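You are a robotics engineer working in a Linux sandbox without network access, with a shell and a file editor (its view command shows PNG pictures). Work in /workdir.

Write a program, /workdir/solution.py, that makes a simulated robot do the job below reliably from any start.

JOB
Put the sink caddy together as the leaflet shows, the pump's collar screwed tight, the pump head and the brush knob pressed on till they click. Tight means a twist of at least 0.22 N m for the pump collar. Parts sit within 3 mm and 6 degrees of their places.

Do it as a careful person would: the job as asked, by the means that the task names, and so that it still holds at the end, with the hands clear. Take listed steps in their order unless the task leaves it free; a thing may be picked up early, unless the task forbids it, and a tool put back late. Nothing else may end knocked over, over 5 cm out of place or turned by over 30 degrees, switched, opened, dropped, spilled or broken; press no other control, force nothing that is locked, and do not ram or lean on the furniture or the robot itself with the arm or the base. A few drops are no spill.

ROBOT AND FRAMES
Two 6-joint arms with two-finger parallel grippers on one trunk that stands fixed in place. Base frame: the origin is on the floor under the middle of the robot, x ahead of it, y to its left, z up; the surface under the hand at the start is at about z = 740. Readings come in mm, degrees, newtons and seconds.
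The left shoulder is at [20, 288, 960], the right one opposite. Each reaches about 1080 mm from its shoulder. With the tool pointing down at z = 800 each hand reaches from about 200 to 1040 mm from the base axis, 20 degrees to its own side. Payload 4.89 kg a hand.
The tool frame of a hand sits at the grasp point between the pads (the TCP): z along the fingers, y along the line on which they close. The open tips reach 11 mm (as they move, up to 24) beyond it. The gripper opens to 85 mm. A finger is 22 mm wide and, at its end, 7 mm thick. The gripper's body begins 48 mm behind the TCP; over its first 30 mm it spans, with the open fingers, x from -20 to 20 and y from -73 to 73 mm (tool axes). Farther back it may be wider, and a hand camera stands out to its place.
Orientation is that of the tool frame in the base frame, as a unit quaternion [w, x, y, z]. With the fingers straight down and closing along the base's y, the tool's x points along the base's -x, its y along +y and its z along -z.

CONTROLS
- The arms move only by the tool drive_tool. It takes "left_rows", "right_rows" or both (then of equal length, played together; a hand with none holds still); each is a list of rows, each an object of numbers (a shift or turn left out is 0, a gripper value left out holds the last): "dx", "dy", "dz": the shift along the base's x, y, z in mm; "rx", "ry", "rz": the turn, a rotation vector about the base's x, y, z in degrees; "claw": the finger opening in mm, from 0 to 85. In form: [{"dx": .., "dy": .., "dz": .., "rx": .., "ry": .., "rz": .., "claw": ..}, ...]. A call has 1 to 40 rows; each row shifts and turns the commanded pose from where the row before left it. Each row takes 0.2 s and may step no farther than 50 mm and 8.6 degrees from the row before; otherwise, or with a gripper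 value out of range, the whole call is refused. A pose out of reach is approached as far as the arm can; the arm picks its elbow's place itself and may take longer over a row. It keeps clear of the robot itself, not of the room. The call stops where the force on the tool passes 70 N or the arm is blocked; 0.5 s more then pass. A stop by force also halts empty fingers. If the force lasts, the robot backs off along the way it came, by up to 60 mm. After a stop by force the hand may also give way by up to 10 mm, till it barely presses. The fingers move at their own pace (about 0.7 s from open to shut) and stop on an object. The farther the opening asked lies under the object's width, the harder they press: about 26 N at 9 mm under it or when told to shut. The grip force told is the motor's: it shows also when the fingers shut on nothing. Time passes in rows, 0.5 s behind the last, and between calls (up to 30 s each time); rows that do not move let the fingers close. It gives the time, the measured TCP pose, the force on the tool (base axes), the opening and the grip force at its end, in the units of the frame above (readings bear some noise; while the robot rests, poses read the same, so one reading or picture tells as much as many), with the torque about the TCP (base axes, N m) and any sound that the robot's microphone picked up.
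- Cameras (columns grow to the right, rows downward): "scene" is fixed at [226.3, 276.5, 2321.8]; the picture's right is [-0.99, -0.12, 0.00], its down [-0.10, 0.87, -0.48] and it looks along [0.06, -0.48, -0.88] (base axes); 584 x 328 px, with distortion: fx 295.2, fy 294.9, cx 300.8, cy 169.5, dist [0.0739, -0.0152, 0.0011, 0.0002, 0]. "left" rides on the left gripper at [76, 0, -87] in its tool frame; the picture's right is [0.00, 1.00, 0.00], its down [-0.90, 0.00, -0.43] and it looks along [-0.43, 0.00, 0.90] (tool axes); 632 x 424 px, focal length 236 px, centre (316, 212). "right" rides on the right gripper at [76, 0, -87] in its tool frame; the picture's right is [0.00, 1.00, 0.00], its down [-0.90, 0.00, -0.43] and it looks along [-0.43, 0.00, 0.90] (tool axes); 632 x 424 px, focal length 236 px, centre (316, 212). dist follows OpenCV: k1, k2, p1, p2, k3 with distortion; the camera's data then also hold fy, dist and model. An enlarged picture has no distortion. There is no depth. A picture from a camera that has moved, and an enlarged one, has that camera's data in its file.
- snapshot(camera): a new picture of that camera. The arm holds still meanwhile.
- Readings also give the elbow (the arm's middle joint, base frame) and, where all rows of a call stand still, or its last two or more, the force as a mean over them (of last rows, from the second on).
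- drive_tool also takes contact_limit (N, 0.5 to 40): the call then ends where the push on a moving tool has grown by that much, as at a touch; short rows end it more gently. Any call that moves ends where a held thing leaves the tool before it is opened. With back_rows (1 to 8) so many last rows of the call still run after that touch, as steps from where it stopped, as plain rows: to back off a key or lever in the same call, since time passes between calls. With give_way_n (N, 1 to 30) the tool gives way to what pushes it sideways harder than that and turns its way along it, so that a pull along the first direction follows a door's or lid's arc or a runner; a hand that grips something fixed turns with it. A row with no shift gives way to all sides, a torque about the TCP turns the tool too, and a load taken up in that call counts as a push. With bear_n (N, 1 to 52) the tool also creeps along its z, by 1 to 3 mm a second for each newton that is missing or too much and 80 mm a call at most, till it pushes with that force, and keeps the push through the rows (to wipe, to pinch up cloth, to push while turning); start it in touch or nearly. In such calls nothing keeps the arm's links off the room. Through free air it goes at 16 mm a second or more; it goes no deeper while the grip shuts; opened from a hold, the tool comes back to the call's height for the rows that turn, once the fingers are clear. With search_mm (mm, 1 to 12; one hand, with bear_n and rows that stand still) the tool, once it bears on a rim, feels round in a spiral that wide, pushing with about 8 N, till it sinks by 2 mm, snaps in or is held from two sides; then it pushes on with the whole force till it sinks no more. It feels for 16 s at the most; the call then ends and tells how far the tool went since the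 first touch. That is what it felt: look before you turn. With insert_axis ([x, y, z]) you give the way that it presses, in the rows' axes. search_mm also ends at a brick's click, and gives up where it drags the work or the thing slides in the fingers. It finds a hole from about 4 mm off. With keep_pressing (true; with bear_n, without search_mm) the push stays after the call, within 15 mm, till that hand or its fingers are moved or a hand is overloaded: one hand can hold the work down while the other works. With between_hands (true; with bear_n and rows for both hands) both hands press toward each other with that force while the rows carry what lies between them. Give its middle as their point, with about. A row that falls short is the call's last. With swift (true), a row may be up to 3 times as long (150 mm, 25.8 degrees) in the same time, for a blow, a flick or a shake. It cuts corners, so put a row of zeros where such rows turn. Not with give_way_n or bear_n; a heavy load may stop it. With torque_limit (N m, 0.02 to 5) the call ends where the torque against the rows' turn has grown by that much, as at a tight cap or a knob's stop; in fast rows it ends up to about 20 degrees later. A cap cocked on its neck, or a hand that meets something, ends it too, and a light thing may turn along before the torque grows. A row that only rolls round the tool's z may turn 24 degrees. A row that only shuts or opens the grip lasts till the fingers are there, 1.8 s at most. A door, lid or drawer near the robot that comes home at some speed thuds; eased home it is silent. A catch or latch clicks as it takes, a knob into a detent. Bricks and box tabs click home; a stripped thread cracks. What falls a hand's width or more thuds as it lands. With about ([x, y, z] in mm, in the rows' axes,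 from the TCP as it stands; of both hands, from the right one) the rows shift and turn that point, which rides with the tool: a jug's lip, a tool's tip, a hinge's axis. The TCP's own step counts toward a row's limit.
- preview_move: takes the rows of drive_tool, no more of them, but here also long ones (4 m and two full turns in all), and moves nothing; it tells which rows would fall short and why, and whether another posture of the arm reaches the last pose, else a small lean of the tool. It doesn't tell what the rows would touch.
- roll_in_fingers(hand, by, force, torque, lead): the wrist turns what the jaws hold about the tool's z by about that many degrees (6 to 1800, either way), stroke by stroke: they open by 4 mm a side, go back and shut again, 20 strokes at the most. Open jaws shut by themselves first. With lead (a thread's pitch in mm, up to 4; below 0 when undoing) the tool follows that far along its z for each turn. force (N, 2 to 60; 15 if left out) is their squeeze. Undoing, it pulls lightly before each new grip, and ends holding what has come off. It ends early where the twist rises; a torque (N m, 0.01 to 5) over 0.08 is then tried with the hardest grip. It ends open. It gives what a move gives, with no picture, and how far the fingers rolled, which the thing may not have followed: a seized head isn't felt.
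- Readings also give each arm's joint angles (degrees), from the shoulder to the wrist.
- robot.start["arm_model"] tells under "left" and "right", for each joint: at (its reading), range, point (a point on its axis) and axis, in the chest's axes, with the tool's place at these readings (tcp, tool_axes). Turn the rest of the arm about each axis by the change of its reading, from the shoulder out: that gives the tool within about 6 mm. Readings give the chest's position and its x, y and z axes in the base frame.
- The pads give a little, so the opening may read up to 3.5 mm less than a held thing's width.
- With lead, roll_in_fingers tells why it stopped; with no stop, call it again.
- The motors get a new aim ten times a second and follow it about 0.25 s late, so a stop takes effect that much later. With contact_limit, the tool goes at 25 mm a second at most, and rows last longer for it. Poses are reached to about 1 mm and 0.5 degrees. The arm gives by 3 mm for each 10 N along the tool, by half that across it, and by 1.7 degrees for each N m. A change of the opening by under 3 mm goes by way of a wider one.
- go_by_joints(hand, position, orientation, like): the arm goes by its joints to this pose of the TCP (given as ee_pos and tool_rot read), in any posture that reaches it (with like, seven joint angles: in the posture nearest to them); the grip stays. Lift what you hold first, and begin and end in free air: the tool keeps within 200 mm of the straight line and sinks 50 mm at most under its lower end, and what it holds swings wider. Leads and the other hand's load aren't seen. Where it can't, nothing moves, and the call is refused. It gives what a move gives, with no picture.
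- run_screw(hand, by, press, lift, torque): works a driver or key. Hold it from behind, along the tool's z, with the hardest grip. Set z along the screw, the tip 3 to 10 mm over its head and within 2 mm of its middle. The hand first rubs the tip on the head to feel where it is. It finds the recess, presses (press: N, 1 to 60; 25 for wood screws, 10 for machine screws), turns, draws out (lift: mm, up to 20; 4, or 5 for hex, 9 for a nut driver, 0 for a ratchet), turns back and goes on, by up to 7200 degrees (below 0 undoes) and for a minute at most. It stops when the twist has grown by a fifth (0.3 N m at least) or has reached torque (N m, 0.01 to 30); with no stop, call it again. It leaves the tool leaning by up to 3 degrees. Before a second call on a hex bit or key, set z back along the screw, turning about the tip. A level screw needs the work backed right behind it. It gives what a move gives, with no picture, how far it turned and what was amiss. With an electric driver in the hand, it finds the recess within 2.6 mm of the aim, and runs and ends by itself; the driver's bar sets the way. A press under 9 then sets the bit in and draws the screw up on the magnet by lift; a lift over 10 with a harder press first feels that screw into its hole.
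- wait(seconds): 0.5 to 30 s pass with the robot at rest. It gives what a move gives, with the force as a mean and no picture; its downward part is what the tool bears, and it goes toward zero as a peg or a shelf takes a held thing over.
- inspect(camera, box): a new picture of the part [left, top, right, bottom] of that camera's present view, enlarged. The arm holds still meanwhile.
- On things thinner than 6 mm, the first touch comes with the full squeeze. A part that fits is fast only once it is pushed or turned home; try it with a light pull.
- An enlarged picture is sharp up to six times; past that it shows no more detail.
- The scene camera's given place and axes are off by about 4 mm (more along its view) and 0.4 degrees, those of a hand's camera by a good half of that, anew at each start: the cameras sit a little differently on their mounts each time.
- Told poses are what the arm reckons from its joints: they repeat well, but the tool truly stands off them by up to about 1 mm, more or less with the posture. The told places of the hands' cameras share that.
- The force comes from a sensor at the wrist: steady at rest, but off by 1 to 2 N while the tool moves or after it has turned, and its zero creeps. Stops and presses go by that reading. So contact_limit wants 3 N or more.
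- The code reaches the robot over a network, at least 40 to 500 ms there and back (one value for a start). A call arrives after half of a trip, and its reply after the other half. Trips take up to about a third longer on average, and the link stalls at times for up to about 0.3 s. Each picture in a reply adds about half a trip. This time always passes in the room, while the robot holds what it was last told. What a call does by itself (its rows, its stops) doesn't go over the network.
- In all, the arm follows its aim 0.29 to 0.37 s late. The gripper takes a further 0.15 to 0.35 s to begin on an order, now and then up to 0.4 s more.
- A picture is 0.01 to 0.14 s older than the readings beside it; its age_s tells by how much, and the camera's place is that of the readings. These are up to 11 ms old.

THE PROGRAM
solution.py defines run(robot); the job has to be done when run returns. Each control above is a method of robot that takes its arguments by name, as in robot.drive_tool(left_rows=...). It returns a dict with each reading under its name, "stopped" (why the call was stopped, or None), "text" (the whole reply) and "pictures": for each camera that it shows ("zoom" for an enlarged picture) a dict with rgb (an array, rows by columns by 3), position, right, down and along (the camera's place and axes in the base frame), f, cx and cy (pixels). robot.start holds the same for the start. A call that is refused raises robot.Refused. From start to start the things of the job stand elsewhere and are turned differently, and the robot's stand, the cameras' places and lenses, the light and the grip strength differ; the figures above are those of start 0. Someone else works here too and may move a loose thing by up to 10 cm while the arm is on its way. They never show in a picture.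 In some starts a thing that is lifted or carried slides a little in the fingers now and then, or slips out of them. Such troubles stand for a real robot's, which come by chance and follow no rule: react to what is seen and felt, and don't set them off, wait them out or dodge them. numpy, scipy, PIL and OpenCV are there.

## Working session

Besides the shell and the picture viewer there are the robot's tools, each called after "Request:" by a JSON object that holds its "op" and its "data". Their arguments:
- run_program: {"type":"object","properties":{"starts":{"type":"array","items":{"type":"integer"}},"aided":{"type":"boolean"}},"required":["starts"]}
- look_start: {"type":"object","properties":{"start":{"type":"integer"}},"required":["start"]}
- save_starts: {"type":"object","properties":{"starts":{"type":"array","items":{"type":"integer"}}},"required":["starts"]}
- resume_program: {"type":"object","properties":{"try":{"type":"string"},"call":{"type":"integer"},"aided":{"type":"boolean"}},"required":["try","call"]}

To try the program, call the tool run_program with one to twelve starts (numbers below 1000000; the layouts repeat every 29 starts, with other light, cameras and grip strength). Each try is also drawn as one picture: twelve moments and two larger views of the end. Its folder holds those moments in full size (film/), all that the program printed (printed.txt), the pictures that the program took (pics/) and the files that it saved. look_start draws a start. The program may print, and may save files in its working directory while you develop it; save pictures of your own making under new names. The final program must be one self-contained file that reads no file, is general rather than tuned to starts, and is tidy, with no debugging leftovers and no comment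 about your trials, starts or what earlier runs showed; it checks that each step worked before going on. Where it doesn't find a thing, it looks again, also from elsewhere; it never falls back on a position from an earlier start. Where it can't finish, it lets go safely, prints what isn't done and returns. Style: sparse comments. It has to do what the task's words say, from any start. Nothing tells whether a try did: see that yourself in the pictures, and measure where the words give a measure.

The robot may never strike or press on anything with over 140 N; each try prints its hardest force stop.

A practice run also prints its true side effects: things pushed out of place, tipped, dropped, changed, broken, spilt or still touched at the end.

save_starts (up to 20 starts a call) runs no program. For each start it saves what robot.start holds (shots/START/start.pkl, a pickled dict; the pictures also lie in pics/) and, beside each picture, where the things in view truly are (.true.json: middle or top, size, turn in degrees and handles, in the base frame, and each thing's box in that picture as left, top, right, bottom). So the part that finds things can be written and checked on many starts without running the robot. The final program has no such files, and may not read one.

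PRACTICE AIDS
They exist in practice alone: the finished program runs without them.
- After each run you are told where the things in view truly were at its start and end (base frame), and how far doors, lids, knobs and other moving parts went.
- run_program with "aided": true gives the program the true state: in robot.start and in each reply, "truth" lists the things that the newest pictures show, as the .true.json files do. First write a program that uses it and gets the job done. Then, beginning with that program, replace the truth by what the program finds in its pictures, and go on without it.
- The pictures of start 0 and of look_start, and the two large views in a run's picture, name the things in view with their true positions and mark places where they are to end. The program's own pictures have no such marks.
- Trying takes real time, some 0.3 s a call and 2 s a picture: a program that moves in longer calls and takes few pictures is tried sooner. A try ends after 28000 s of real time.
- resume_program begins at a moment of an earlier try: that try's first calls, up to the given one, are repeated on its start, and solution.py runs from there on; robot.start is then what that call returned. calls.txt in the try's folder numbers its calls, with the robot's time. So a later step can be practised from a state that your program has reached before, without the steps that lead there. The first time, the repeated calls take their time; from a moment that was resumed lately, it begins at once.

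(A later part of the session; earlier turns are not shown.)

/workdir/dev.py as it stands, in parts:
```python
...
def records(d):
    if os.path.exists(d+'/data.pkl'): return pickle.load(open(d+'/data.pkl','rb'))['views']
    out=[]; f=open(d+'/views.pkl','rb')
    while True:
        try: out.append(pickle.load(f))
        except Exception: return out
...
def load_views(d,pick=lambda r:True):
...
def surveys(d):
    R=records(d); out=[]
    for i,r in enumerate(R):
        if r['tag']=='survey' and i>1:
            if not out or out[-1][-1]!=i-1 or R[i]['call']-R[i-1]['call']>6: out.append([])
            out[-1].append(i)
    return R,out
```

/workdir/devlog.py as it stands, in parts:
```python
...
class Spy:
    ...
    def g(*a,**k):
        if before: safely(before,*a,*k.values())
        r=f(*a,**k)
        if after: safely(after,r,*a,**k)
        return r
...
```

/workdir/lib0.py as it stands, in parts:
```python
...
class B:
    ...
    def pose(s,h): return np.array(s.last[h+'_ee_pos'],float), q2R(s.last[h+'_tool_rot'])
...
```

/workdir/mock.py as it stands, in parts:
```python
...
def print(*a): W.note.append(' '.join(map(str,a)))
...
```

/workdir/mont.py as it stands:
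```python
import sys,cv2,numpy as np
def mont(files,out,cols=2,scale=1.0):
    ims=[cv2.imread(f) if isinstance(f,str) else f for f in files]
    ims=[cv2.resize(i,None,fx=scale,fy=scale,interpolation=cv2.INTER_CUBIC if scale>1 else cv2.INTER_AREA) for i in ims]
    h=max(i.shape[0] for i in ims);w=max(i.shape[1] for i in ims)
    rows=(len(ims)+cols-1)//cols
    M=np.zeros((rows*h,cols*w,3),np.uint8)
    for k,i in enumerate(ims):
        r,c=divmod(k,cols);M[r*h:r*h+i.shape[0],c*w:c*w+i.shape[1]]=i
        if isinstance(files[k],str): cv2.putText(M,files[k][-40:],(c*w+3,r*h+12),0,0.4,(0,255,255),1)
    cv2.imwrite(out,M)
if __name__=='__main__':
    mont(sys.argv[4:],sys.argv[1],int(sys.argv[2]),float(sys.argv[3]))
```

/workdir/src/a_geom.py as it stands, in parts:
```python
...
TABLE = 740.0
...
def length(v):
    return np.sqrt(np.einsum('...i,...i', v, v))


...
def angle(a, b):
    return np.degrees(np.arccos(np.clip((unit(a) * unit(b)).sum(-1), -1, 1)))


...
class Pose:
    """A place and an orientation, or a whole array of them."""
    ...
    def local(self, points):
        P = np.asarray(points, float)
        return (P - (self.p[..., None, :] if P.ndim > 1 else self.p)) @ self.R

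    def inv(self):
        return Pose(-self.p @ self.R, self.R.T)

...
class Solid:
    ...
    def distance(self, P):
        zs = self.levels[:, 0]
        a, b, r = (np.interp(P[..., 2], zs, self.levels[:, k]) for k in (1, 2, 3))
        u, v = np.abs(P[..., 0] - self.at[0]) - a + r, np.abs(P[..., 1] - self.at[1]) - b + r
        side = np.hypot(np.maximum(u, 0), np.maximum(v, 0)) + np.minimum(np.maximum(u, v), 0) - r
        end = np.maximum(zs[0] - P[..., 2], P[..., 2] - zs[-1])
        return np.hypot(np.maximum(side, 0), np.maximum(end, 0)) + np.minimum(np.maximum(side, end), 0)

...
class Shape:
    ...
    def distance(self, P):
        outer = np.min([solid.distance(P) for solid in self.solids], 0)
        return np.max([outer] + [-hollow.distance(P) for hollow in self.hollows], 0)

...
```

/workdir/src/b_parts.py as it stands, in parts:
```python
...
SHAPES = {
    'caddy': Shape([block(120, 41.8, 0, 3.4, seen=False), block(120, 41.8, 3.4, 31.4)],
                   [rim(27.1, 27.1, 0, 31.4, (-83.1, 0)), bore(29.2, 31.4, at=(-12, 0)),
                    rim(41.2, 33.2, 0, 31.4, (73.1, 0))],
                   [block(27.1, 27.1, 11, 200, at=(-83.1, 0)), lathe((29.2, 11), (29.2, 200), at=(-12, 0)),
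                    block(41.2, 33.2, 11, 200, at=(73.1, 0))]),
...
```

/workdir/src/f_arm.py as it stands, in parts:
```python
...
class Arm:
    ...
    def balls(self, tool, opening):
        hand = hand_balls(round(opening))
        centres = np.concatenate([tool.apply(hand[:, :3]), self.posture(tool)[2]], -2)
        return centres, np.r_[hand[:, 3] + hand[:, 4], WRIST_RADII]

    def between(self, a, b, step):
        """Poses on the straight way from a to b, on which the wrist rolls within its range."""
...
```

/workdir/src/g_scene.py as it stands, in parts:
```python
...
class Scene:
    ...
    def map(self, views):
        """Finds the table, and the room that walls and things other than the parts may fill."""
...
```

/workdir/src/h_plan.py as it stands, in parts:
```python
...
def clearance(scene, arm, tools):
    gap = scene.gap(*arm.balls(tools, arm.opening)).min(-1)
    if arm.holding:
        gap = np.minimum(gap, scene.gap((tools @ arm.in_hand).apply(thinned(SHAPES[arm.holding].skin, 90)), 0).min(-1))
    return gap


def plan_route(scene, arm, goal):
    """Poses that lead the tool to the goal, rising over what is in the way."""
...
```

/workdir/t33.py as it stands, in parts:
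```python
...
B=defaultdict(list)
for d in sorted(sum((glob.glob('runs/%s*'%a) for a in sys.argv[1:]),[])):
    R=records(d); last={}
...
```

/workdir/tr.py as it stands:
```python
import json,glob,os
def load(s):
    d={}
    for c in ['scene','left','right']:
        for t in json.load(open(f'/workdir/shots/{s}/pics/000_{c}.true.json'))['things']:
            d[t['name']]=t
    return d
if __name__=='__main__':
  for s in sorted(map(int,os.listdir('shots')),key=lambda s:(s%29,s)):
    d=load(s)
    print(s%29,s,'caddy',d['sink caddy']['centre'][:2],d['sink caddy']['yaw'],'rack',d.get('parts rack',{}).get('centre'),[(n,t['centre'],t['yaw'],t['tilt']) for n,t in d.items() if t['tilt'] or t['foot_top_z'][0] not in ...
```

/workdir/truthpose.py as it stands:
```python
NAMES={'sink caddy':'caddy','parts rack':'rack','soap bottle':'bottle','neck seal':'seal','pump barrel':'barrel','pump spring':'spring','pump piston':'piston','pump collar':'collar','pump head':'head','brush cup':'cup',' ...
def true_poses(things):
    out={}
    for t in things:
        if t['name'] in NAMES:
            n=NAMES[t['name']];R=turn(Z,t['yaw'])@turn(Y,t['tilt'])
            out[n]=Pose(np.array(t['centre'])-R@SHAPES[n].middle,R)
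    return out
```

```bash
cd /workdir && cat sv.py; python sv.py 034_start183 111 112 113 138 139 140; grep -c slipped runs/0*/log.txt | grep -v ":0"; ls -d runs/0* | wc -l; cat dev.py
```

```text
# sv.py run name id id ... : views with the fits (magenta) that used them
from dev import *
d=glob.glob('runs/'+sys.argv[1]+'*')[0]; ids=[int(a) for a in sys.argv[2:]]
F=[]; f=open(d+'/fits.pkl','rb')
while True:
    try: F.append(pickle.load(f))
    except Exception: break
V=load_views(d,lambda r:r['id'] in ids); ims=[]
for v in V:
    poses={n:Pose(*p) for k,n,vs,q,p in F if v.id in vs}
    ims.append(overlay(v,poses,text=' '.join('%s%.2f'%(n[:3],q) for k,n,vs,q,p in F if v.id in vs)))
W=int(os.environ.get('W',3)); S=float(os.environ.get('S',0.75))
ims=[cv2.resize(i,(int(632*S),int(424*S)),interpolation=cv2.INTER_AREA) for i in ims]
ims+= [0*ims[0]]*(-len(ims)%W)
cv2.imwrite('o.png',np.vstack([np.hstack(ims[k:k+W]) for k in range(0,len(ims),W)]))
runs/033_start183/log.txt:1
runs/034_start183/log.txt:1
84
import glob,pickle,json,sys,os,time
for f in sorted(glob.glob('/workdir/src/*.py')): exec(compile(open(f).read(),f,'exec'))
exec(open('/workdir/truthpose.py').read())
from mont import mont
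from tr import load
np.set_printoptions(precision=2,suppress=True,linewidth=200)
MOUNTS=pickle.load(open('/workdir/mounts.pkl','rb'))
def tp(t,n):
    R=turn(Z,t['yaw'])@turn(Y,t['tilt']); return Pose(np.array(t['centre'])-R@SHAPES[n].middle,R)
def records(d):
    if os.path.exists(d+'/data.pkl'): return pickle.load(open(d+'/data.pkl','rb'))['views']
    out=[]; f=open(d+'/views.pkl','rb')
    while True:
        try: out.append(pickle.load(f))
        except Exception: return out
def fits_of(d):
    out=[]; f=open(d+'/fits.pkl','rb')
    while True:
        try: out.append(pickle.load(f))
        except Exception: return out
def load_views(d,pick=lambda r:True):
    out=[]; tint={'left':[],'right':[]}; R=records(d)
    last={r['side']:Pose(*r['tool']).inv()@Pose(*r['camera']) for r in R}
    for i,r in enumerate(R):
        r['id']=i; side=r['side']
        if not pick(r) and (r['tag']!='survey' or len(tint[side])>4): continue
        tool=Pose(*r['tool']); m=Pose(*MOUNTS[d,side][1:]) if (d,side) in MOUNTS else last[side]
        v=View(dict(rgb=cv2.imdecode(r['png'],1),f=r['f'],cx=r['cx'],cy=r['cy']),tool,m,r['opening'],np.median(tint[side],0) if tint[side] else None)
        if r['tag']=='survey' and v.table_tint is not None: tint[side].append(v.table_tint)
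        if not pick(r): continue
        v.png=r['png']; v.id=i; v.tag=r['tag']; v.side=side; v.truth=r['truth']; v.fresh=r['fresh']; v.call=r['call']; v.held={n:Pose(*p) for n,p in r['held'].items()}; out.append(v)
    return out
def overlay(v,poses,flip=True,scale=1,others={},text=''):
    im=cv2.resize(cv2.imdecode(v.png,1)[...,::-1],None,fx=scale,fy=scale,interpolation=cv2.INTER_CUBIC)
    for n,p in poses.items():
        S=Sight(v,n,p,others,400)
        for u in (S.edges.uv+.5)*scale-.5: cv2.circle(im,(int(round(u[0]*16)),int(round(u[1]*16))),14,(255,0,255),-1,cv2.LINE_AA,4) if abs(u).max()<3000 else 0
    im=im[::-1,::-1].copy() if flip else im
    cv2.putText(im,'%s %s %s'%(getattr(v,'id',''),getattr(v,'tag',''),text),(4,22),0,.8,(0,255,255),2)
    return im
DATA=[d for d in sorted(glob.glob('runs/02[56]*')) if os.path.exists(d+'/data.pkl')]
def load_cases(n,kinds=('track','held','seen'),per=4):
    out=[]; count={}
    for c in pickle.load(open('/workdir/cases/%s.pkl'%n,'rb')):
        k=c['d'],c['kind']; count[k]=count.get(k,0)+1
        if c['kind'] not in kinds or count[k]>per: continue
        c['views']=[]
        for i,r in zip(c['ids'],c['recs']):
            tool=Pose(*r['tool']); v=View(dict(rgb=cv2.imdecode(r['png'],1),f=r['f'],cx=r['cx'],cy=r['cy']),tool,tool.inv()@Pose(*r['camera']),r['opening'],c['tint'])
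            v.png,v.id,v.tag=r['png'],i,c['d']; c['views'].append(v)
            if c['kind']=='seen': v.held={k:Pose(*p) for k,p in r['held'].items()}
        c['others']={k:Pose(*p) for k,p in r['poses'].items()}; c['guess']=Pose(*r['held'][n]) if c['kind']=='held' else c['others'][n]
        c['real']=length(c['guess'].apply(SHAPES[n].middle)-c['truth']['centre'])<30; c['p']=Pose(*c['p']); c['name']=n
        out.append(c)
    return out
def replay(c):
    n,g,V,o=c['name'],c['guess'],c['views'],c['others']
    return track(n,g,V,o) if c['kind']=='track' else track_held(n,g,V[0],o) if c['kind']=='held' else refine(n,g,level_frame(n,g),V,o,(3,3,.2,0,0,0))
def surveys(d):
    R=records(d); out=[]
    for i,r in enumerate(R):
        if r['tag']=='survey' and i>1:
            if not out or out[-1][-1]!=i-1 or R[i]['call']-R[i-1]['call']>6: out.append([])
            out[-1].append(i)
    return R,out
```

View /workdir/o.png

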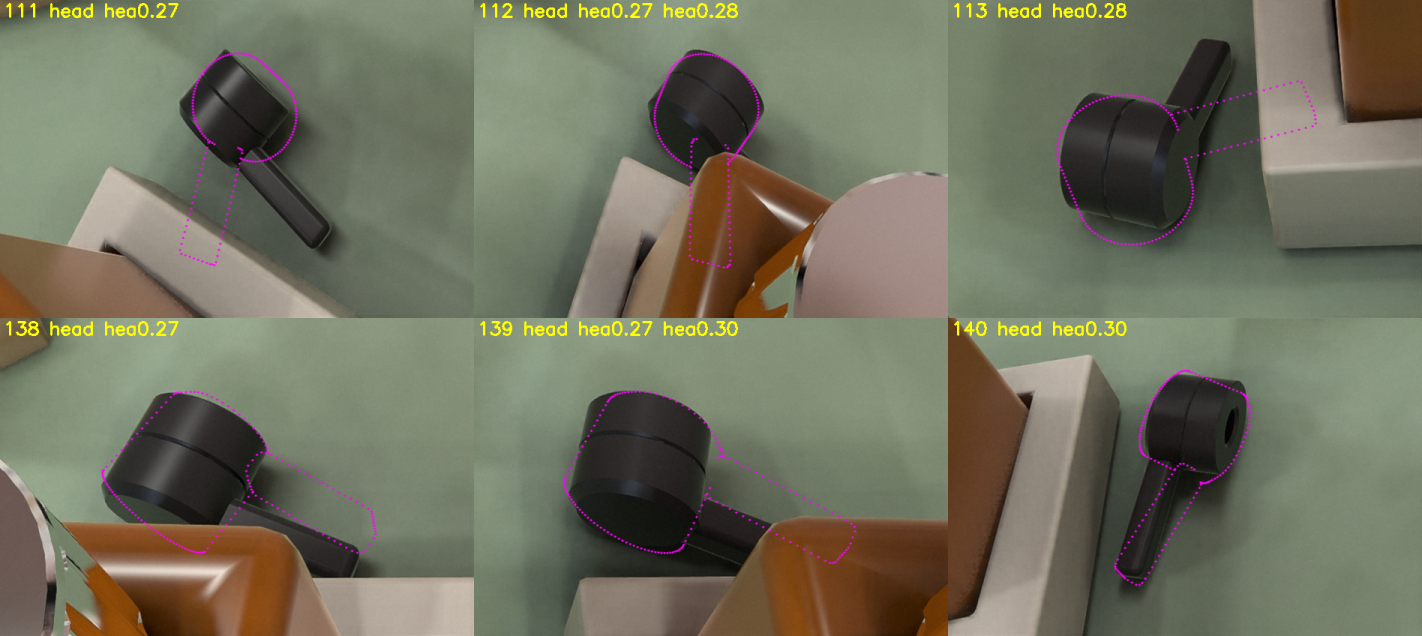

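```bash
cd /workdir && grep -n -A16 "== head" runs/034_start190/log.txt | cut -c1-150 | head -50; grep -B3 -A14 "check knob BAD" runs/034_start190/log.txt | cut -c1-150 | tail -12
```

```text
85:268/630 == head
86-275/658  track piston v77,78 q0.88 [ 837.6 -175.3  116.9] t0 y15 err [0.6 0.7 0.9] tilt 0
87-279/668  track head v79,80 q0.55 [816.4 149.5  -0.5] t0 y-154 err [ 0.5  1.7 -0.5] tilt 0 dyaw -0
88-279/668  pick head left tilt 30 w26 open48 cost 2.5
89-282/674  seen head v81 q0.76 [ 0.1 -0.5  0. ]
90-288/686  held head v82 q0.78 d [-0.  0. -0.] r [ 0.1  0.  -0.8] err [ 0.5  1.5 -0.7] tilt 0 dyaw 0
91-290/696  held head v83 q0.81 d [-0. -0. -0.] r [-0.   0.   0.1] err [ 0.6  1.1 -0.3] tilt 0 dyaw -0
92-290/696  seen piston v83 q0.48 [ 5.4  0.6 61.7]
93-292/700   feel 4 True left [-0.  -0.1  5.8] F [-0.4  0.1  0.3] foot 160.8
94-293/705   ! snap stopped in row 22 (left hand): the force on the tool changed by as much as was asked; the 
95-293/705   feel 13 True left [ 0.4 -0.8 12.5] F [ 0.3 -1.   3.6] foot 154.5
96-295/710   feel 14 True left [ 0.  -0.8 13.5] F [-0.2  0.2  1.5] foot 154.5
97-304/724  track head v84,85 q0.71 [ 836.3 -176.2  155.7] t0 y-70 err [0.6 1.1 0.7] tilt 3 dyaw -1
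98-304/724  check head OK [-1.6 -0.5  0.7]
99-304/724 == cup
100-310/755  track caddy v86,87 q0.88 [ 865.7 -254.7   -0.4] t0 y-69 err [-1.3 -0.7 -0.7] tilt 0
101-314/764  track cup v88,89 q0.55 [ 684.3 -117.4   -0.5] t0 y0 err [-0.7 -0.4 -0.4] tilt 0
--
153:441/1037 == head
154-445/1045  track head v125,126 q0.68 [ 834.8 -177.5  155.3] t0 y-69 err [-0.9 -0.3  0.3] tilt 2 dyaw -0
155-445/1045  check head OK [-1.6 -1.   0.3]
156-445/1045 == knob
157-449/1052  track knob v127,128 q0.73 [ 864.5 -244.1   61.4] t0 y75 err [-0.5 -0.1  0.4] tilt 0
158-449/1052  check knob BAD [ 2.8 -0.2  0.4]
159-453/1059  track knob v129,130 q0.79 [ 864.6 -244.2   61.1] t0 y75 err [-0.4 -0.2  0.1] tilt 0
160-453/1059  pick knob right tilt 0 w36 open58 cost 0.1
161-456/1065  seen knob v131 q0.79 [-0.2 -0.1 -0. ]
162-460/1077   feel 6 False left [ 0.3 -0.1  0.1] F [-0.7  0.3 -2.1] foot 61.4
163-461/1080   feel 14 True left [ 0.1 -0.2 14.3] F [ 0.1 -0.5  0.9] foot 61.3
164-470/1096  track knob v132,133 q0.75 [ 861.3 -244.3   61.4] t0 y75 err [-0.7 -0.3  0.4] tilt 0
165-470/1096  check knob OK [-0.4  0.2  0.4]
166-472/1106 PRINT done
167-472/1106 END real 1268 cpu 75 MB 282 views 134
445/1045 == knob
449/1052  track knob v127,128 q0.73 [ 864.5 -244.1   61.4] t0 y75 err [-0.5 -0.1  0.4] tilt 0
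449/1052  check knob BAD [ 2.8 -0.2  0.4]
453/1059  track knob v129,130 q0.79 [ 864.6 -244.2   61.1] t0 y75 err [-0.4 -0.2  0.1] tilt 0
453/1059  pick knob right tilt 0 w36 open58 cost 0.1
456/1065  seen knob v131 q0.79 [-0.2 -0.1 -0. ]
460/1077   feel 6 False left [ 0.3 -0.1  0.1] F [-0.7  0.3 -2.1] foot 61.4
461/1080   feel 14 True left [ 0.1 -0.2 14.3] F [ 0.1 -0.5  0.9] foot 61.3
470/1096  track knob v132,133 q0.75 [ 861.3 -244.3   61.4] t0 y75 err [-0.7 -0.3  0.4] tilt 0
470/1096  check knob OK [-0.4  0.2  0.4]
472/1106 PRINT done
472/1106 END real 1268 cpu 75 MB 282 views 134
```

```bash
cd /workdir && ls runs/034_start190 runs/034_start190/film; tail -30 runs/034_start190/calls.txt | cut -c1-160; python - <<'E'
from dev import *
R=records('runs/034_start190')
for i in range(124,len(R)):
    r=R[i]; t=Pose(*r['tool']); print(i,r['call'],r['tag'],r['side'],t.p-TABLE*Z,'tilt %.0f'%angle(t.axis,-Z),'xhead %.0f'%t.yaw,r['opening'],'head' in r['fresh'],r['truth']['head']['yaw'],r['truth']['head']['centre'])
E
```

```text
runs/034_start190:
calls.txt
film
film.png
fits.pkl
log.txt
pics
printed.txt
solution.py
views.pkl

runs/034_start190/film:
00_0s.png
01_46s.png
02_87s.png
03_144s.png
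04_209s.png
05_266s.png
06_378s.png
07_469s.png
08_650s.png
09_889s.png
10_987s.png
11_1107s.png
443 1041.9 s inspect
444 1045.1 s drive_tool
445 1045.2 s inspect
446 1048.7 s drive_tool
447 1048.8 s inspect
448 1052.1 s drive_tool
449 1052.2 s inspect
450 1055.5 s drive_tool
451 1055.6 s inspect
452 1058.8 s drive_tool
453 1059.0 s inspect
454 1061.3 s drive_tool
455 1064.7 s drive_tool
456 1064.8 s inspect
457 1070.2 s drive_tool
458 1072.4 s drive_tool
459 1073.5 s drive_tool
460 1077.1 s drive_tool
461 1080.2 s drive_tool
462 1081.5 s drive_tool
463 1082.9 s drive_tool
464 1085.6 s drive_tool
465 1087.0 s drive_tool
466 1088.7 s drive_tool
467 1091.8 s drive_tool
468 1091.9 s inspect
469 1095.9 s drive_tool
470 1096.0 s inspect
471 1105.0 s drive_tool
472 1106.5 s drive_tool
124 441 fin right [ 937.1 -378.9  140.5] tilt 0 xhead 77 85.0 True -69.0 [823.0, -182.0, 906.0]
125 443 head right [ 870.  -231.6  234.7] tilt 0 xhead 77 85.0 True -69.0 [823.0, -182.0, 906.0]
126 445 head right [ 757.5 -205.3  235.2] tilt 0 xhead 77 85.0 True -69.0 [823.0, -182.0, 906.0]
127 447 knob right [ 796.6 -271.7  150.3] tilt 0 xhead 77 85.0 True -69.0 [823.0, -182.0, 906.0]
128 449 knob right [ 908.4 -299.4  149.9] tilt 0 xhead 77 85.0 True -69.0 [823.0, -182.0, 906.0]
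129 451 knob right [ 912.1 -297.1  150.1] tilt 0 xhead 77 85.0 True -69.0 [823.0, -182.0, 906.0]
130 453 knob right [ 800.6 -270.2  149.7] tilt 0 xhead 77 85.0 True -69.0 [823.0, -182.0, 906.0]
131 456 pre knob right [ 864.5 -243.9  162.4] tilt 0 xhead 161 57.3 True -69.0 [823.0, -182.0, 906.0]
132 468 knob right [ 806.9 -227.8  150.5] tilt 0 xhead -105 85.0 True -115.0 [825.0, -170.0, 906.0]
133 470 knob right [ 917.8 -257.7  150.3] tilt 0 xhead -105 85.0 True -115.0 [825.0, -170.0, 906.0]
```

```bash
cd /workdir && cat > t35.py <<'E'
from dev import *
d='runs/034_start190'
R,S=surveys(d)
class Rb:
    start={s+k:v for s in('left','right') for k,v in dict(_tool_rot=[0,0,1,0],_ee_pos=[0,0,0],_grip_width=85,_ft_force=[0]*3,_moment=[0]*3).items()}
sc=Scene(); sc.poses={n:Pose(*p) for n,p in R[S[0][-1]+1]['poses'].items()}
sc.map([v for v in load_views(d,lambda r:r['id'] in S[0][:28]) if v.f<600])
sc.poses={n:Pose(*p) for n,p in R[132]['poses'].items()}
arm=Arm(Rb,'right'); goal=Pose(*R[132]['tool'])
for dz in (0,10,20):
    arm.pose=Pose(*R[131]['tool'])+np.array([-3,0,dz])
    route=plan_route(sc,arm,goal)
    print(dz,clearance(sc,arm,arm.pose[None]))
    last=arm.pose
    for p in route:
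        print('  ',p.p-TABLE*Z,round(p.yaw),clearance(sc,arm,arm.between(last,p,3)).min().round(1)); last=p
E
python t35.py
```

```text
0 [22.77]
   [ 861.5 -243.9  222.4] 161 22.8
   [ 856.95 -242.56  221.41] 169 30.0
   [ 852.4  -241.22  220.42] 176 30.0
   [ 847.85 -239.88  219.42] -176 30.0
   [ 843.3  -238.53  218.43] -168 30.0
   [ 838.75 -237.19  217.44] -160 28.9
   [ 834.2  -235.85  216.45] -152 28.8
   [ 829.65 -234.51  215.46] -144 28.5
   [ 825.1  -233.17  214.47] -137 27.5
   [ 820.55 -231.83  213.48] -129 27.5
   [ 816.   -230.48  212.48] -121 28.3
   [ 811.45 -229.14  211.49] -113 30.0
   [ 811.45 -229.14  199.49] -113 29.5
   [ 806.9 -227.8  198.5] -105 29.5
   [ 806.9 -227.8  150.5] -105 28.3
10 [23.09]
   [ 861.5 -243.9  220.4] 161 23.1
   [ 856.95 -242.56  218.57] 169 30.0
   [ 852.4  -241.22  216.75] 176 29.8
   [ 852.4  -241.22  228.75] 176 29.8
   [ 847.85 -239.88  226.92] -176 30.0
   [ 843.3  -238.53  225.1 ] -168 30.0
   [ 838.75 -237.19  223.27] -160 30.0
   [ 834.2  -235.85  221.45] -152 30.0
   [ 829.65 -234.51  219.62] -144 30.0
   [ 825.1  -233.17  217.8 ] -137 30.0
   [ 820.55 -231.83  215.98] -129 30.0
   [ 816.   -230.48  214.15] -121 30.0
   [ 811.45 -229.14  212.33] -113 30.0
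   [ 811.45 -229.14  200.33] -113 29.9
   [ 806.9 -227.8  198.5] -105 29.9
   [ 806.9 -227.8  150.5] -105 28.3
20 [23.45]
   [ 861.5 -243.9  218.4] 161 23.4
   [ 856.95 -242.56  215.74] 169 30.0
   [ 856.95 -242.56  227.74] 169 30.0
   [ 852.4  -241.22  225.08] 176 30.0
   [ 847.85 -239.88  222.42] -176 30.0
   [ 843.3  -238.53  219.77] -168 30.0
   [ 838.75 -237.19  217.11] -160 28.6
   [ 838.75 -237.19  229.11] -160 28.6
   [ 834.2  -235.85  226.45] -152 30.0
   [ 829.65 -234.51  223.79] -144 30.0
   [ 825.1  -233.17  221.13] -137 30.0
   [ 820.55 -231.83  218.48] -129 30.0
   [ 816.   -230.48  215.82] -121 30.0
   [ 811.45 -229.14  213.16] -113 30.0
   [ 811.45 -229.14  201.16] -113 30.0
   [ 806.9 -227.8  198.5] -105 30.0
   [ 806.9 -227.8  150.5] -105 28.3
```

```bash
cd /workdir && cat lg.sh; ./lg.sh runs/034_start190 "== brush" 27 | cut -c1-130; echo; ./lg.sh runs/034_start218 "== brush" 42 | cut -c1-130;  tail -5 runs/034_start218/log.txt | cut -c1-130
```

```text
#!/bin/sh
# lg.sh dir [from-pattern] [count]
grep -v " find " $1/log.txt | sed 's/  */ /g; s/\[ /[/g; s/ \]/]/g; s/ tilt 0$//; s/ tilt 0 / /' | cut -c1-${W:-130} | sed -n "/${2:-.}/,\$p" | head -${3:-60}
335/810 == brush
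339/821 track brush v95,96 q0.66 [845.2 -438.4 -0.1] t0 y0 err [-0.8 -0.4 0.1]
339/821 pick brush right w45 open67 cost 0.1
342/827 seen brush v97 q0.63 [0.2 0.6 -0.]
348/839 held brush v98 q0.61 d [-0.1 0. 0.6] r [-0.1 0.8 0.] err [-0.7 0.1 -0.4]
350/844 held brush v99 q0.81 d [-0. 0.1 -0.] r [-0. -0. -0.] err [-0. -0. 0.1] tilt 1
350/844 seen cup v99 q0.70 [0.4 0.8 -0.]
352/851 feel 4 False left [0.2 -0.2 0.3] F [-0.4 0. -0.3] foot 21.3
360/866 track brush v100,101 q0.64 [861.4 -245.3 14.9] t0 y75 err [-0.6 -0.3 0.1]
360/866 check brush OK [0.2 -1. -0.1]
360/866 == knob
364/878 track knob v102,103 q0.80 [915.6 -508. -0.] t0 y0 err [-0.4 -1. -0.]
364/878 pick knob right w36 open58 cost 0.0
367/883 seen knob v104 q0.81 [0.2 0.4 -0.]
372/893 held knob v105 q0.74 d [-0.2 0. 0.1] r [0. -0. 0.] err [-0.5 0.1 0.5]
374/899 held knob v106 q0.76 d [-0.1 0. 0.1] r [0. -0. 0.] err [0.1 0.6 -0.3]
374/899 seen brush v106 q0.61 [0.1 0.6 -0.]
376/904 ! snap None
376/904 feel 4 False left [0.4 0.1 0.2] F [-0.1 -0.5 1.7] foot 61.2
377/907 feel 14 True left [0.5 -0.1 14.] F [0. 0.2 1.7] foot 61.0
386/922 track knob v107,108 q0.79 [861.6 -245.9 61.1] t0 y75 err [-0.4 0.1 0.1]
386/922 check knob OK [-0.1 -1.8 0.1]
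386/922 == grid
390/929 track caddy v109,110 q0.87 [866.1 -255.1 -0.6] t0 y-69 err [-0.9 -1.1 -0.9]
394/936 track grid v111,112 q0.78 [730.3 -256.8 0.4] t0 y85 err [-0.7 -0.8 0.4] dyaw -0
394/936 pick grid right w16 open38 cost 0.0
397/942 seen grid v113 q0.75 [0.4 0.7 -0.1]

372/894 == brush
376/906 track brush v95,96 q0.70 [651.1 -155.6 -0.5] t0 y0 err [0.1 0.4 -0.3]
376/906 pick brush right w45 open67 cost 0.1
379/913 seen brush v97 q0.67 [0.3 0.2 0.]
384/924 held brush v98 q0.73 d [-0.3 0. -0.] r [0. 0. 0.] err [0.2 0.3 0.]
386/930 held brush v99 q0.75 d [-0. -0. 0.] r [0. 0. -0.] err [-0.4 0.4 -0.8]
386/930 seen cup v99 q0.63 [0.4 -0. 0.]
389/939 feel 4 False left [-0.5 0.3 -0.3] F [-0.1 -0.1 -0.2] foot 20.7
397/952 track brush v100,101 q0.72 [862. -71.8 14.5] t0 y30 err [-0. 0.2 -0.3]
397/952 check brush BAD [2.6 -0.1 -0.5]
397/952 == brush
401/959 track brush v102,103 q0.73 [861.8 -72. 14.8] t0 y30 err [-0.2 -0. -0.]
401/959 check brush BAD [2.8 0.1 -0.2]
405/969 track brush v104,105 q0.63 [861.8 -71.9 14.4] t0 y30 err [-0.2 0.1 -0.4]
405/969 pick brush right w12 open34 cost 0.9
408/975 seen brush v106 q0.73 [0.4 0.1 0.]
413/988 held brush v107 q0.75 d [-0.4 -0.1 -0.1] r [0. -0. 0.] err [0.3 0.3 -0.4]
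415/990 held brush v108 q0.74 d [-0. -0. 0.] r [0. 0. 0.] err [0.1 0.2 -0.4]
415/990 seen cup v108 q0.66 [0.5 0.4 0.]
418/1000 feel 4 True left [-0.6 0.2 1.3] F [0.2 -0.2 1.] foot 14.8
426/1014 track brush v109,110 q0.72 [858.7 -71.8 14.7] t0 y30 err [-0.3 0.2 -0.1]
426/1014 check brush OK [-0.5 0.2 -0.3]
426/1014 == knob
430/1027 track knob v111,112 q0.75 [861. -317.4 0.1] t0 y0 err [0. 0.6 0.1]
430/1027 pick knob right w36 open58 cost 0.0
433/1035 seen knob v113 q0.80 [0.1 0.2 -0.]
438/1045 held knob v114 q0.72 d [0.2 -0.1 0.2] r [0. -0. -0.] err [-0.5 0. 0.6]
440/1051 held knob v115 q0.80 d [-0.1 -0. 0.1] r [-0. -0. -0.] err [0.3 0.1 0.]
440/1051 seen brush v115 q0.67 [0.2 0.1 -0.]
443/1058 feel 4 False left [0. 0.7 1.1] F [0.5 -0.1 0.7] foot 62.1
444/1062 ! snap stopped in row 12 (right hand): the force on the tool changed by as much as was asked; the
444/1062 feel 13 True left [0.5 0.2 13.] F [0.3 -0.4 1.7] foot 61.0
446/1066 feel 14 True left [0.4 0.1 14.] F [-0.2 -0.1 1.7] foot 61.0
455/1080 track knob v116,117 q0.64 [857.7 -70.8 60.8] t0 y30 err [-0.3 0.2 -0.2]
455/1080 check knob OK [-1.6 0.9 -0.2]
455/1080 == grid
459/1088 track caddy v118,119 q0.88 [847. -69.7 -0.2] t0 y171 err [-1. 0.3 -0.5]
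463/1094 track grid v120,121 q0.70 [831.6 -194.2 -0.6] t0 y90 err [-0.4 0.8 -0.6] dyaw -0
463/1094 pick grid right w16 open38 cost 0.0
466/1100 seen grid v122 q0.77 [0.2 -0.1 0.]
472/1112 held grid v123 q0.54 d [-0.6 0. -0.6] r [0. -0. 0.] err [0.6 0.5 -1.2] dyaw -0
474/1117 held grid v124 q0.61 d [-0.2 -0. -0.2] r [0.1 0. -0.] err [0.3 0.6 -0.5] dyaw -0
523/1249 == knob
527/1257  track knob v138,139 q0.77 [857.4 -71.1  61.1] t0 y30 err [-0.6 -0.1  0.1] tilt 0
527/1257  check knob OK [-1.9  0.5  0.1]
529/1268 PRINT done
529/1268 END real 1412 cpu 81 MB 297 views 140
```

```bash
cd /workdir && cat > t36.py <<'E'
from dev import *
for d in sorted(sum([glob.glob('runs/%s*'%a) for a in sys.argv[1:]],[])):
    R=records(d); out=[]; last=None
    for r in R:
        t=r['truth']
        for n in ('knob','brush'):
            if n in r['fresh'] and 'cup' in t and 'caddy' in t:
                o=np.array(t[n]['centre'])-t['cup']['centre']
                if length(o[:2])<6 and abs(o[2]-{'knob':55,'brush':15}[n])<1.5 and not set(r['held'])&{'brush'}:
                    if last is None or length(o[:2]-last)>1.2: out.append('%d:%s(%d,%d)y%d'%(r['call'],r['tag'].replace(' ',''),o[0],o[1],t['brush']['yaw'])); last=o[:2]
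                    break
    if out: print(d[5:],*out,'end y%d'%t['brush']['yaw'])
E
python t36.py 028 032 033 034
```

```text
028_start151 555:brush(0,1)y19 end y19
028_start154 426:brush(0,1)y-56 end y-56
028_start157 376:brush(0,0)y-20 403:knob(-1,1)y-20 end y-20
028_start160 397:brush(0,0)y154 end y154
028_start161 361:brush(1,-1)y64 408:heldgrid(3,-1)y66 end y66
028_start162 671:brush(0,0)y-175 end y-175
028_start166 386:brush(0,1)y146 end y146
028_start168 382:brush(2,0)y-68 end y-68
032_start174 357:brush(-2,0)y102 end y102
032_start177 439:brush(1,2)y-11 471:brush(0,0)y-5 end y-5
032_start185 418:brush(0,2)y-160 end y-160
032_start196 385:brush(0,0)y-107 end y-107
032_start202 346:brush(2,-2)y4 384:brush(0,0)y3 412:knob(-2,0)y3 end y3
033_start175 356:brush(1,-1)y-102 390:brush(0,0)y-111 416:knob(-1,-1)y-111 end y-111
033_start179 363:brush(0,-1)y-161 end y-161
033_start181 387:brush(0,-1)y-95 422:knob(-1,0)y-95 end y-95
033_start182 375:brush(0,0)y111 end y111
034_start176 370:brush(0,-1)y101 end y101
034_start178 362:brush(0,0)y-71 end y-71
034_start184 490:brush(0,0)y-78 end y-78
034_start187 437:brush(1,0)y64 end y64
034_start190 358:brush(0,-1)y63 404:heldgrid(3,0)y63 468:knob(0,0)y157 end y157
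034_start209 418:brush(1,1)y-71 448:brush(0,0)y-162 end y-162
034_start215 406:brush(0,0)y-19 end y-19
034_start217 408:brush(1,0)y-79 443:knob(-1,0)y-79 end y-79
034_start218 395:brush(3,0)y155 424:brush(-1,0)y146 453:knob(-2,1)y146 end y146
```

```bash
cd /workdir && python - <<'E'
from dev import *
for d,c in (('runs/034_start190',380),('runs/028_start161',385)):
  R=records(d)
  for i,r in enumerate(R):
    if c<r['call']<c+40:
        t=Pose(*r['tool']); T=r['truth']; print(i,r['call'],r['tag'],r['side'],t.p-TABLE*Z,'t%.0f y%.0f'%(angle(t.axis,-Z),t.yaw),[(n,T[n]['centre'][:2]) for n in('knob','cup','caddy') if n in r['fresh']])
E
```

```text
107 384 knob right [ 806.5 -227.8  150.2] t0 y-105 [('knob', [862.0, -246.0]), ('cup', [862.0, -244.0]), ('caddy', [867.0, -254.0])]
108 386 knob right [ 918.1 -258.4  150. ] t0 y-105 [('knob', [862.0, -246.0]), ('cup', [862.0, -244.0]), ('caddy', [867.0, -254.0])]
109 388 caddy right [ 924.4 -270.9  193.7] t0 y-105 [('knob', [862.0, -246.0]), ('cup', [862.0, -244.0]), ('caddy', [867.0, -254.0])]
110 390 caddy right [ 809.4 -267.8  181.9] t20 y-112 [('knob', [862.0, -246.0]), ('cup', [862.0, -244.0]), ('caddy', [867.0, -254.0])]
111 392 grid right [ 738.7 -288.1  145.8] t20 y-112 [('knob', [862.0, -246.0]), ('cup', [862.0, -244.0]), ('caddy', [867.0, -254.0])]
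112 394 grid right [ 655.8 -165.8  162.6] t20 y-112 [('knob', [862.0, -246.0]), ('cup', [862.0, -244.0]), ('caddy', [867.0, -254.0])]
113 397 pre grid right [ 730.7 -256.9   94. ] t0 y175 [('knob', [862.0, -246.0]), ('cup', [862.0, -244.0]), ('caddy', [867.0, -254.0])]
114 402 held grid right [ 730.  -256.6   50.3] t0 y175 [('knob', [862.0, -246.0]), ('cup', [862.0, -244.0]), ('caddy', [867.0, -254.0])]
115 404 held grid right [ 891.4 -324.2   81.5] t0 y-159 [('knob', [865.0, -244.0]), ('cup', [862.0, -244.0]), ('caddy', [867.0, -254.0])]
116 412 grid right [ 935.  -372.8  145.9] t20 y-173 [('knob', [865.0, -244.0]), ('cup', [862.0, -244.0]), ('caddy', [867.0, -254.0])]
117 414 grid right [ 921.8 -257.2  144.8] t20 y-173 [('knob', [865.0, -244.0]), ('cup', [862.0, -244.0]), ('caddy', [867.0, -254.0])]
118 416 fin right [817.  -35.5 155.3] t20 y-173 [('knob', [865.0, -244.0]), ('cup', [862.0, -244.0]), ('caddy', [867.0, -254.0])]
119 418 fin right [872.3  -1.8 171.3] t25 y153 [('knob', [865.0, -244.0]), ('cup', [862.0, -244.0]), ('caddy', [867.0, -254.0])]
107 388 knob right [ 921.1 -256.2  149.5] t0 y-105 [('knob', [864.0, -243.0]), ('cup', [862.0, -242.0]), ('caddy', [867.0, -254.0])]
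108 390 knob right [ 808.1 -226.7  149.7] t0 y-105 [('knob', [864.0, -243.0]), ('cup', [862.0, -242.0]), ('caddy', [867.0, -254.0])]
109 392 caddy right [ 924.7 -271.7  191.8] t0 y-105 [('knob', [864.0, -243.0]), ('cup', [862.0, -242.0]), ('caddy', [867.0, -254.0])]
110 394 caddy right [ 810.6 -267.8  183.6] t20 y-112 [('knob', [864.0, -243.0]), ('cup', [862.0, -242.0]), ('caddy', [867.0, -254.0])]
111 396 grid right [ 739.3 -286.8  145.9] t20 y-112 [('cup', [862.0, -242.0]), ('caddy', [867.0, -254.0])]
112 398 grid right [ 658.1 -164.6  162.7] t20 y-112 [('cup', [862.0, -242.0]), ('caddy', [867.0, -254.0])]
113 401 pre grid right [ 730.7 -255.7   94.1] t0 y175 [('cup', [862.0, -242.0]), ('caddy', [867.0, -254.0])]
114 406 held grid right [ 731.4 -255.7   49.9] t0 y175 [('cup', [862.0, -242.0]), ('caddy', [867.0, -254.0])]
115 408 held grid right [ 892.4 -323.    81.3] t0 y-159 [('knob', [865.0, -243.0]), ('cup', [862.0, -242.0]), ('caddy', [867.0, -254.0])]
116 416 grid right [ 936.3 -372.8  145.9] t20 y-173 [('cup', [862.0, -242.0]), ('caddy', [867.0, -254.0])]
117 418 grid right [ 923.2 -257.6  144.9] t20 y-173 [('knob', [865.0, -243.0]), ('cup', [862.0, -242.0]), ('caddy', [867.0, -254.0])]
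118 420 fin right [816.9 -37.7 157. ] t20 y-173 [('cup', [862.0, -242.0]), ('caddy', [867.0, -254.0])]
119 422 fin right [881.1 -42.3 157.2] t25 y-155 [('cup', [862.0, -242.0]), ('caddy', [867.0, -254.0])]
```

```bash
cd /workdir && cat > t35.py <<'E'
from dev import *
d=glob.glob('runs/'+sys.argv[1]+'*')[0]; i=int(sys.argv[2])
R,S=surveys(d)
class Rb:
    start={s+k:v for s in('left','right') for k,v in dict(_tool_rot=[0,0,1,0],_ee_pos=[0,0,0],_grip_width=85,_ft_force=[0]*3,_moment=[0]*3).items()}
sc=Scene(); sc.poses={n:Pose(*p) for n,p in R[S[0][-1]+1]['poses'].items()}
sc.map([v for v in load_views(d,lambda r:r['id'] in S[0][:28]) if v.f<600])
sc.poses={n:Pose(*p) for n,p in R[i+1]['poses'].items()}
arm=Arm(Rb,R[i]['side']); goal=Pose(*R[i+1]['tool']); arm.pose=Pose(*R[i]['tool']); arm.opening=R[i]['opening']
for n,p in R[i+1]['held'].items(): arm.holding=n; arm.in_hand=goal.inv()@Pose(*p)
route=plan_route(sc,arm,goal); last=arm.pose; print(last.p-TABLE*Z)
for p in route:
    c,r=arm.balls(p,arm.opening); n=sys.argv[3]; g=SHAPES[n].distance(sc.poses[n].local(c))-r
    print('  ',p.p-TABLE*Z,round(p.yaw),clearance(sc,arm,arm.between(last,p,3)).min().round(1),g.min().round(1),p.local(c[g.argmin()])); last=p
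E
python t35.py 034_start190 114 knob
```

```text
[ 730.  -256.6   50.3]
   [ 742.42 -261.8    52.7 ] 177 15.8 64.7 [-43.   6. -96.]
   [ 754.83 -267.     55.1 ] 179 18.2 56.4 [-43.   6. -96.]
   [ 767.25 -272.2    57.5 ] -179 17.6 49.6 [-43.   6. -96.]
   [ 767.25 -272.2    81.5 ] -179 17.6 59.7 [ -9.    16.5  -20.63]
   [ 779.66 -277.4    83.9 ] -177 20.3 52.5 [ -9.    16.5  -20.63]
   [ 792.08 -282.6    86.3 ] -175 14.1 45.3 [-7.3  11.5  -9.63]
   [ 792.08 -282.6    98.3 ] -175 14.1 45.3 [-7.3  11.5   2.57]
   [ 804.49 -287.8   100.7 ] -173 12.5 36.6 [-4.5  18.    7.87]
   [ 816.91 -293.    103.1 ] -171 8.6 28.7 [-4.5  18.    7.87]
   [ 829.32 -298.2   105.5 ] -169 8.6 23.0 [-4.5  18.    7.87]
   [ 841.74 -303.4   107.9 ] -167 9.7 20.5 [-4.5  18.   14.37]
   [ 854.15 -308.6   110.3 ] -165 7.7 21.8 [-4.5  18.   14.37]
   [ 866.57 -313.8   112.7 ] -163 7.7 26.8 [-4.5  18.   14.37]
   [ 866.57 -313.8   100.7 ] -163 10.8 25.0 [ -9.    35.   -27.63]
   [ 878.98 -319.    103.1 ] -161 15.1 32.9 [ -9.    35.   -27.63]
   [ 878.98 -319.     91.1 ] -161 14.9 27.2 [ -9.    41.05 -38.34]
   [ 891.4 -324.2   93.5] -159 14.9 36.8 [ -9.    41.05 -38.34]
   [ 891.4 -324.2   81.5] -159 16.1 31.1 [ -9.    47.1  -49.05]
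```

```bash
cd /workdir && ./lg.sh runs/034_start184 "== collar" 16; grep "find collar" runs/034_start184/log.txt; echo; ./lg.sh runs/034_start187 "== collar" 10; echo;  ./lg.sh runs/034_start209 "== seal" 13; echo; ./lg.sh runs/034_start215 "== seal" 10; echo; ./lg.sh runs/034_start178 "== seal" 15 | tail -7
```

```text
223/468 == collar
230/494 track collar v72,73 q0.15 [744.8 -8. 114.7] t0 y-96 err [-238.2 -134. 115.2]
232/497 track collar v73,74 q0.09 [762. 0.4 110.8] t0 y-96 err [-221. -125.6 111.3]
232/497 PRINT collar: the collar is not where it was
271/559 survey 24 [0.94, 0.95]
271/559 track collar v91,80 q0.06 [761.3 -2.2 111.9] t0 y-96 err [-221.7 -128.2 112.4]
271/559 == collar
277/606 track collar v99,100 q0.08 [751.4 4.2 114.5] t0 y-96 err [-231.6 -121.8 115.]
279/610 track collar v100,101 q0.08 [754. -3.5 114.1] t0 y-96 err [-229. -129.5 114.6]
279/610 PRINT collar: the collar is not where it was
315/668 survey 21 [0.94, 0.95]
315/668 track collar v115,107,113,105 q0.20 [747.7 -1. 109.7] t0 y-96 err [-235.3 -127. 110.2]
315/668 == collar
320/685 track barrel v123,124 q0.88 [757.1 -0.9 27.3] t0 y-15 err [0.1 0.1 0.3]
324/692 track collar v125,126 q0.69 [982.4 126. -0.2] t0 y0 err [-0.6 0. 0.3]
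324/692 pick collar left tilt 15 w36 open58 cost 0.8
42/59  find collar None 
271/559  find collar None 
315/668  find collar [980.3 126.7  -0.1] t0 y0 err [-2.7  0.7  0.4] tilt 0

208/431 == collar
212/438 track barrel v72,73 q0.79 [799.9 -54.5 27.1] t0 y75 err [0.9 -0.5 0.1]
216/447 track collar v74,75 q0.74 [668.9 -163.1 1.] t0 y0 err [-0.1 -0.1 1.5]
216/447 pick collar right w36 open58 cost 0.0
219/452 seen collar v76 q0.00 [-0.2 -0. -0.]
219/452 PRINT collar: the collar has moved
260/512 survey 24 [0.92, 0.93]
260/512 track collar v93,81,84 q0.10 [793.2 -49.9 113.2] t0 y-90 err [177.2 81.1 113.7]
260/512 == collar
266/535 track barrel v101,102 q0.90 [799.9 -54.7 27.4] t0 y75 err [0.9 -0.7 0.4]

63/148 == seal
70/178 track bottle v27,28 q0.71 [860.1 28.5 11.3] t0 y43 err [1.1 -0.5 0.3] dyaw -1
74/187 track seal v29,30 q0.80 [778.1 91.4 0.2] t0 y0 err [1.1 0.4 0.2]
74/187 pick seal left tilt 15 w28 open50 cost 1.9
77/193 seen seal v31 q0.81 [-0.3 -0.3 0.]
81/204 PRINT seal: the fingers missed the seal
116/281 survey 19 [0.89, 0.94]
116/281 track seal v35,37,45,47 q0.02 [853.8 29.2 113.8] t0 y-136 err [-6.2 -98.8 113.8]
116/281 track barrel v q0.00 [1047.3 47.8 22.1] t0 y-136 err [0.3 -0.2 0.1]
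116/281 == seal
122/327 track bottle v51,52 q0.71 [859.9 28.5 11.2] t0 y43 err [0.9 -0.5 0.2] dyaw -1
126/335 track seal v53,54 q0.79 [860.4 128.3 0.1] t0 y0 err [0.4 0.3 0.1]
126/335 pick seal left tilt 15 w28 open50 cost 2.1

71/148 == seal
75/157 track seal v32,33 q0.85 [811.2 328.3 -0.9] t0 y0 err [-0.8 -0.7 -0.9]
79/163 track seal v34,35 q0.76 [811.1 328.3 -0.6] t0 y0 err [-0.9 -0.7 -0.6]
79/163 PRINT seal: no way to grasp the seal
116/228 survey 22 [0.96, 0.9]
116/228 == seal
121/272 track bottle v58,59 q0.71 [631.6 90.3 10.1] t0 y15 err [-0.4 0.3 -0.9] dyaw -0
125/282 track seal v60,61 q0.84 [810.9 328.7 -0.6] t0 y0 err [-1.1 -0.3 -0.6]
125/282 pick seal left w28 open50 cost 2.3
128/287 seen seal v62 q0.88 [0.4 -0. 0.]

95/244 feel 4 True left [-0.1 -0. 3.2] F [-0.6 0.5 0.7] foot 120.7
103/258 track seal v39,40 q0.77 [799.5 19.7 121.3] t0 y15 err [0.5 -0.3 2.3]
103/258 check seal BAD [-0.3 -0.3 2.3]
103/258 == seal
110/287 track seal v41,42 q0.71 [799.5 20. 118.2] t0 y15 err [0.5 -0. -0.8]
110/287 check seal OK [-0.4 -0. -0.8]
110/287 == barrel
```

```bash
cd /workdir && cat t17.py; OMP_NUM_THREADS=1 python t17.py 034_184:collar | cut -c1-150 | head -30
```

```text
# t17.py run_start:name[:round[:survey]] : evidence map, best fit and the true place
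exec(open('dev.py').read())
REF=pickle.load(open('ref.pkl','rb')); ims=[]
for a in sys.argv[1:]:
    s,n,*k=a.split(':'); k=[int(x) for x in k]+[0,0]; d=glob.glob('runs/'+s.replace('_','_start'))[0]; R,S=surveys(d); ids=S[k[1]][:28] if d not in DATA else sum(S,[])
    V=[v for v in load_views(d,lambda r:r['id'] in ids) if v.f<600]; T=R[ids[-1]]['truth']; del R
    P={k:Pose(*v) for k,v in REF[d].items()} if d in REF else {k:tp(t,k) for k,t in T.items()}
    sc=Scene(); sc.map(V)
    for m in FINDING_ORDER:
        if m==n and not k[1]: break
        if m!=n: sc.poses[m]=P[m]
        if m=='bottle': sc.map(V)
    g=sightings(sc,n,V,None)
    for _ in range(k[0]+1): F=next(g)
    L=g.gi_frame.f_locals; val=L['value']; ax=L['axes']
    im=cv2.applyColorMap(np.uint8(np.clip(val/val.max()*255,0,255)),cv2.COLORMAP_VIRIDIS); k=min(632/im.shape[1],424/im.shape[0]); im=cv2.resize(im,None,fx=k,fy=k)
    at=lambda c:(int((c[1]-ax[1][0])/4*k),int((c[0]-ax[0][0])/4*k))
    cv2.circle(im,at(P[n].apply(SHAPES[n].middle)),14,(0,0,255),1); cv2.putText(im,'%.2f'%val.max(),(5,20),0,.7,(255,255,255))
    for q,p in F: cv2.putText(im,'%d'%(q*100),at(p.apply(SHAPES[n].middle)),0,.6,(255,255,255))
    B=best_views(V,n,P[n],sc.poses); q,p=fit(n,[P[n]],B,sc.poses,(3,3,1,0,0,1)); qb,pb=best_of(F)
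    ims+=[im,overlay(best_views(V,n,pb,sc.poses)[0],{n:pb},text='best %.2f'%qb) if F else 0*im,overlay(B[0],{n:p},text='true %.2f'%q)]
mont(ims,'o.png',3,.6)
```

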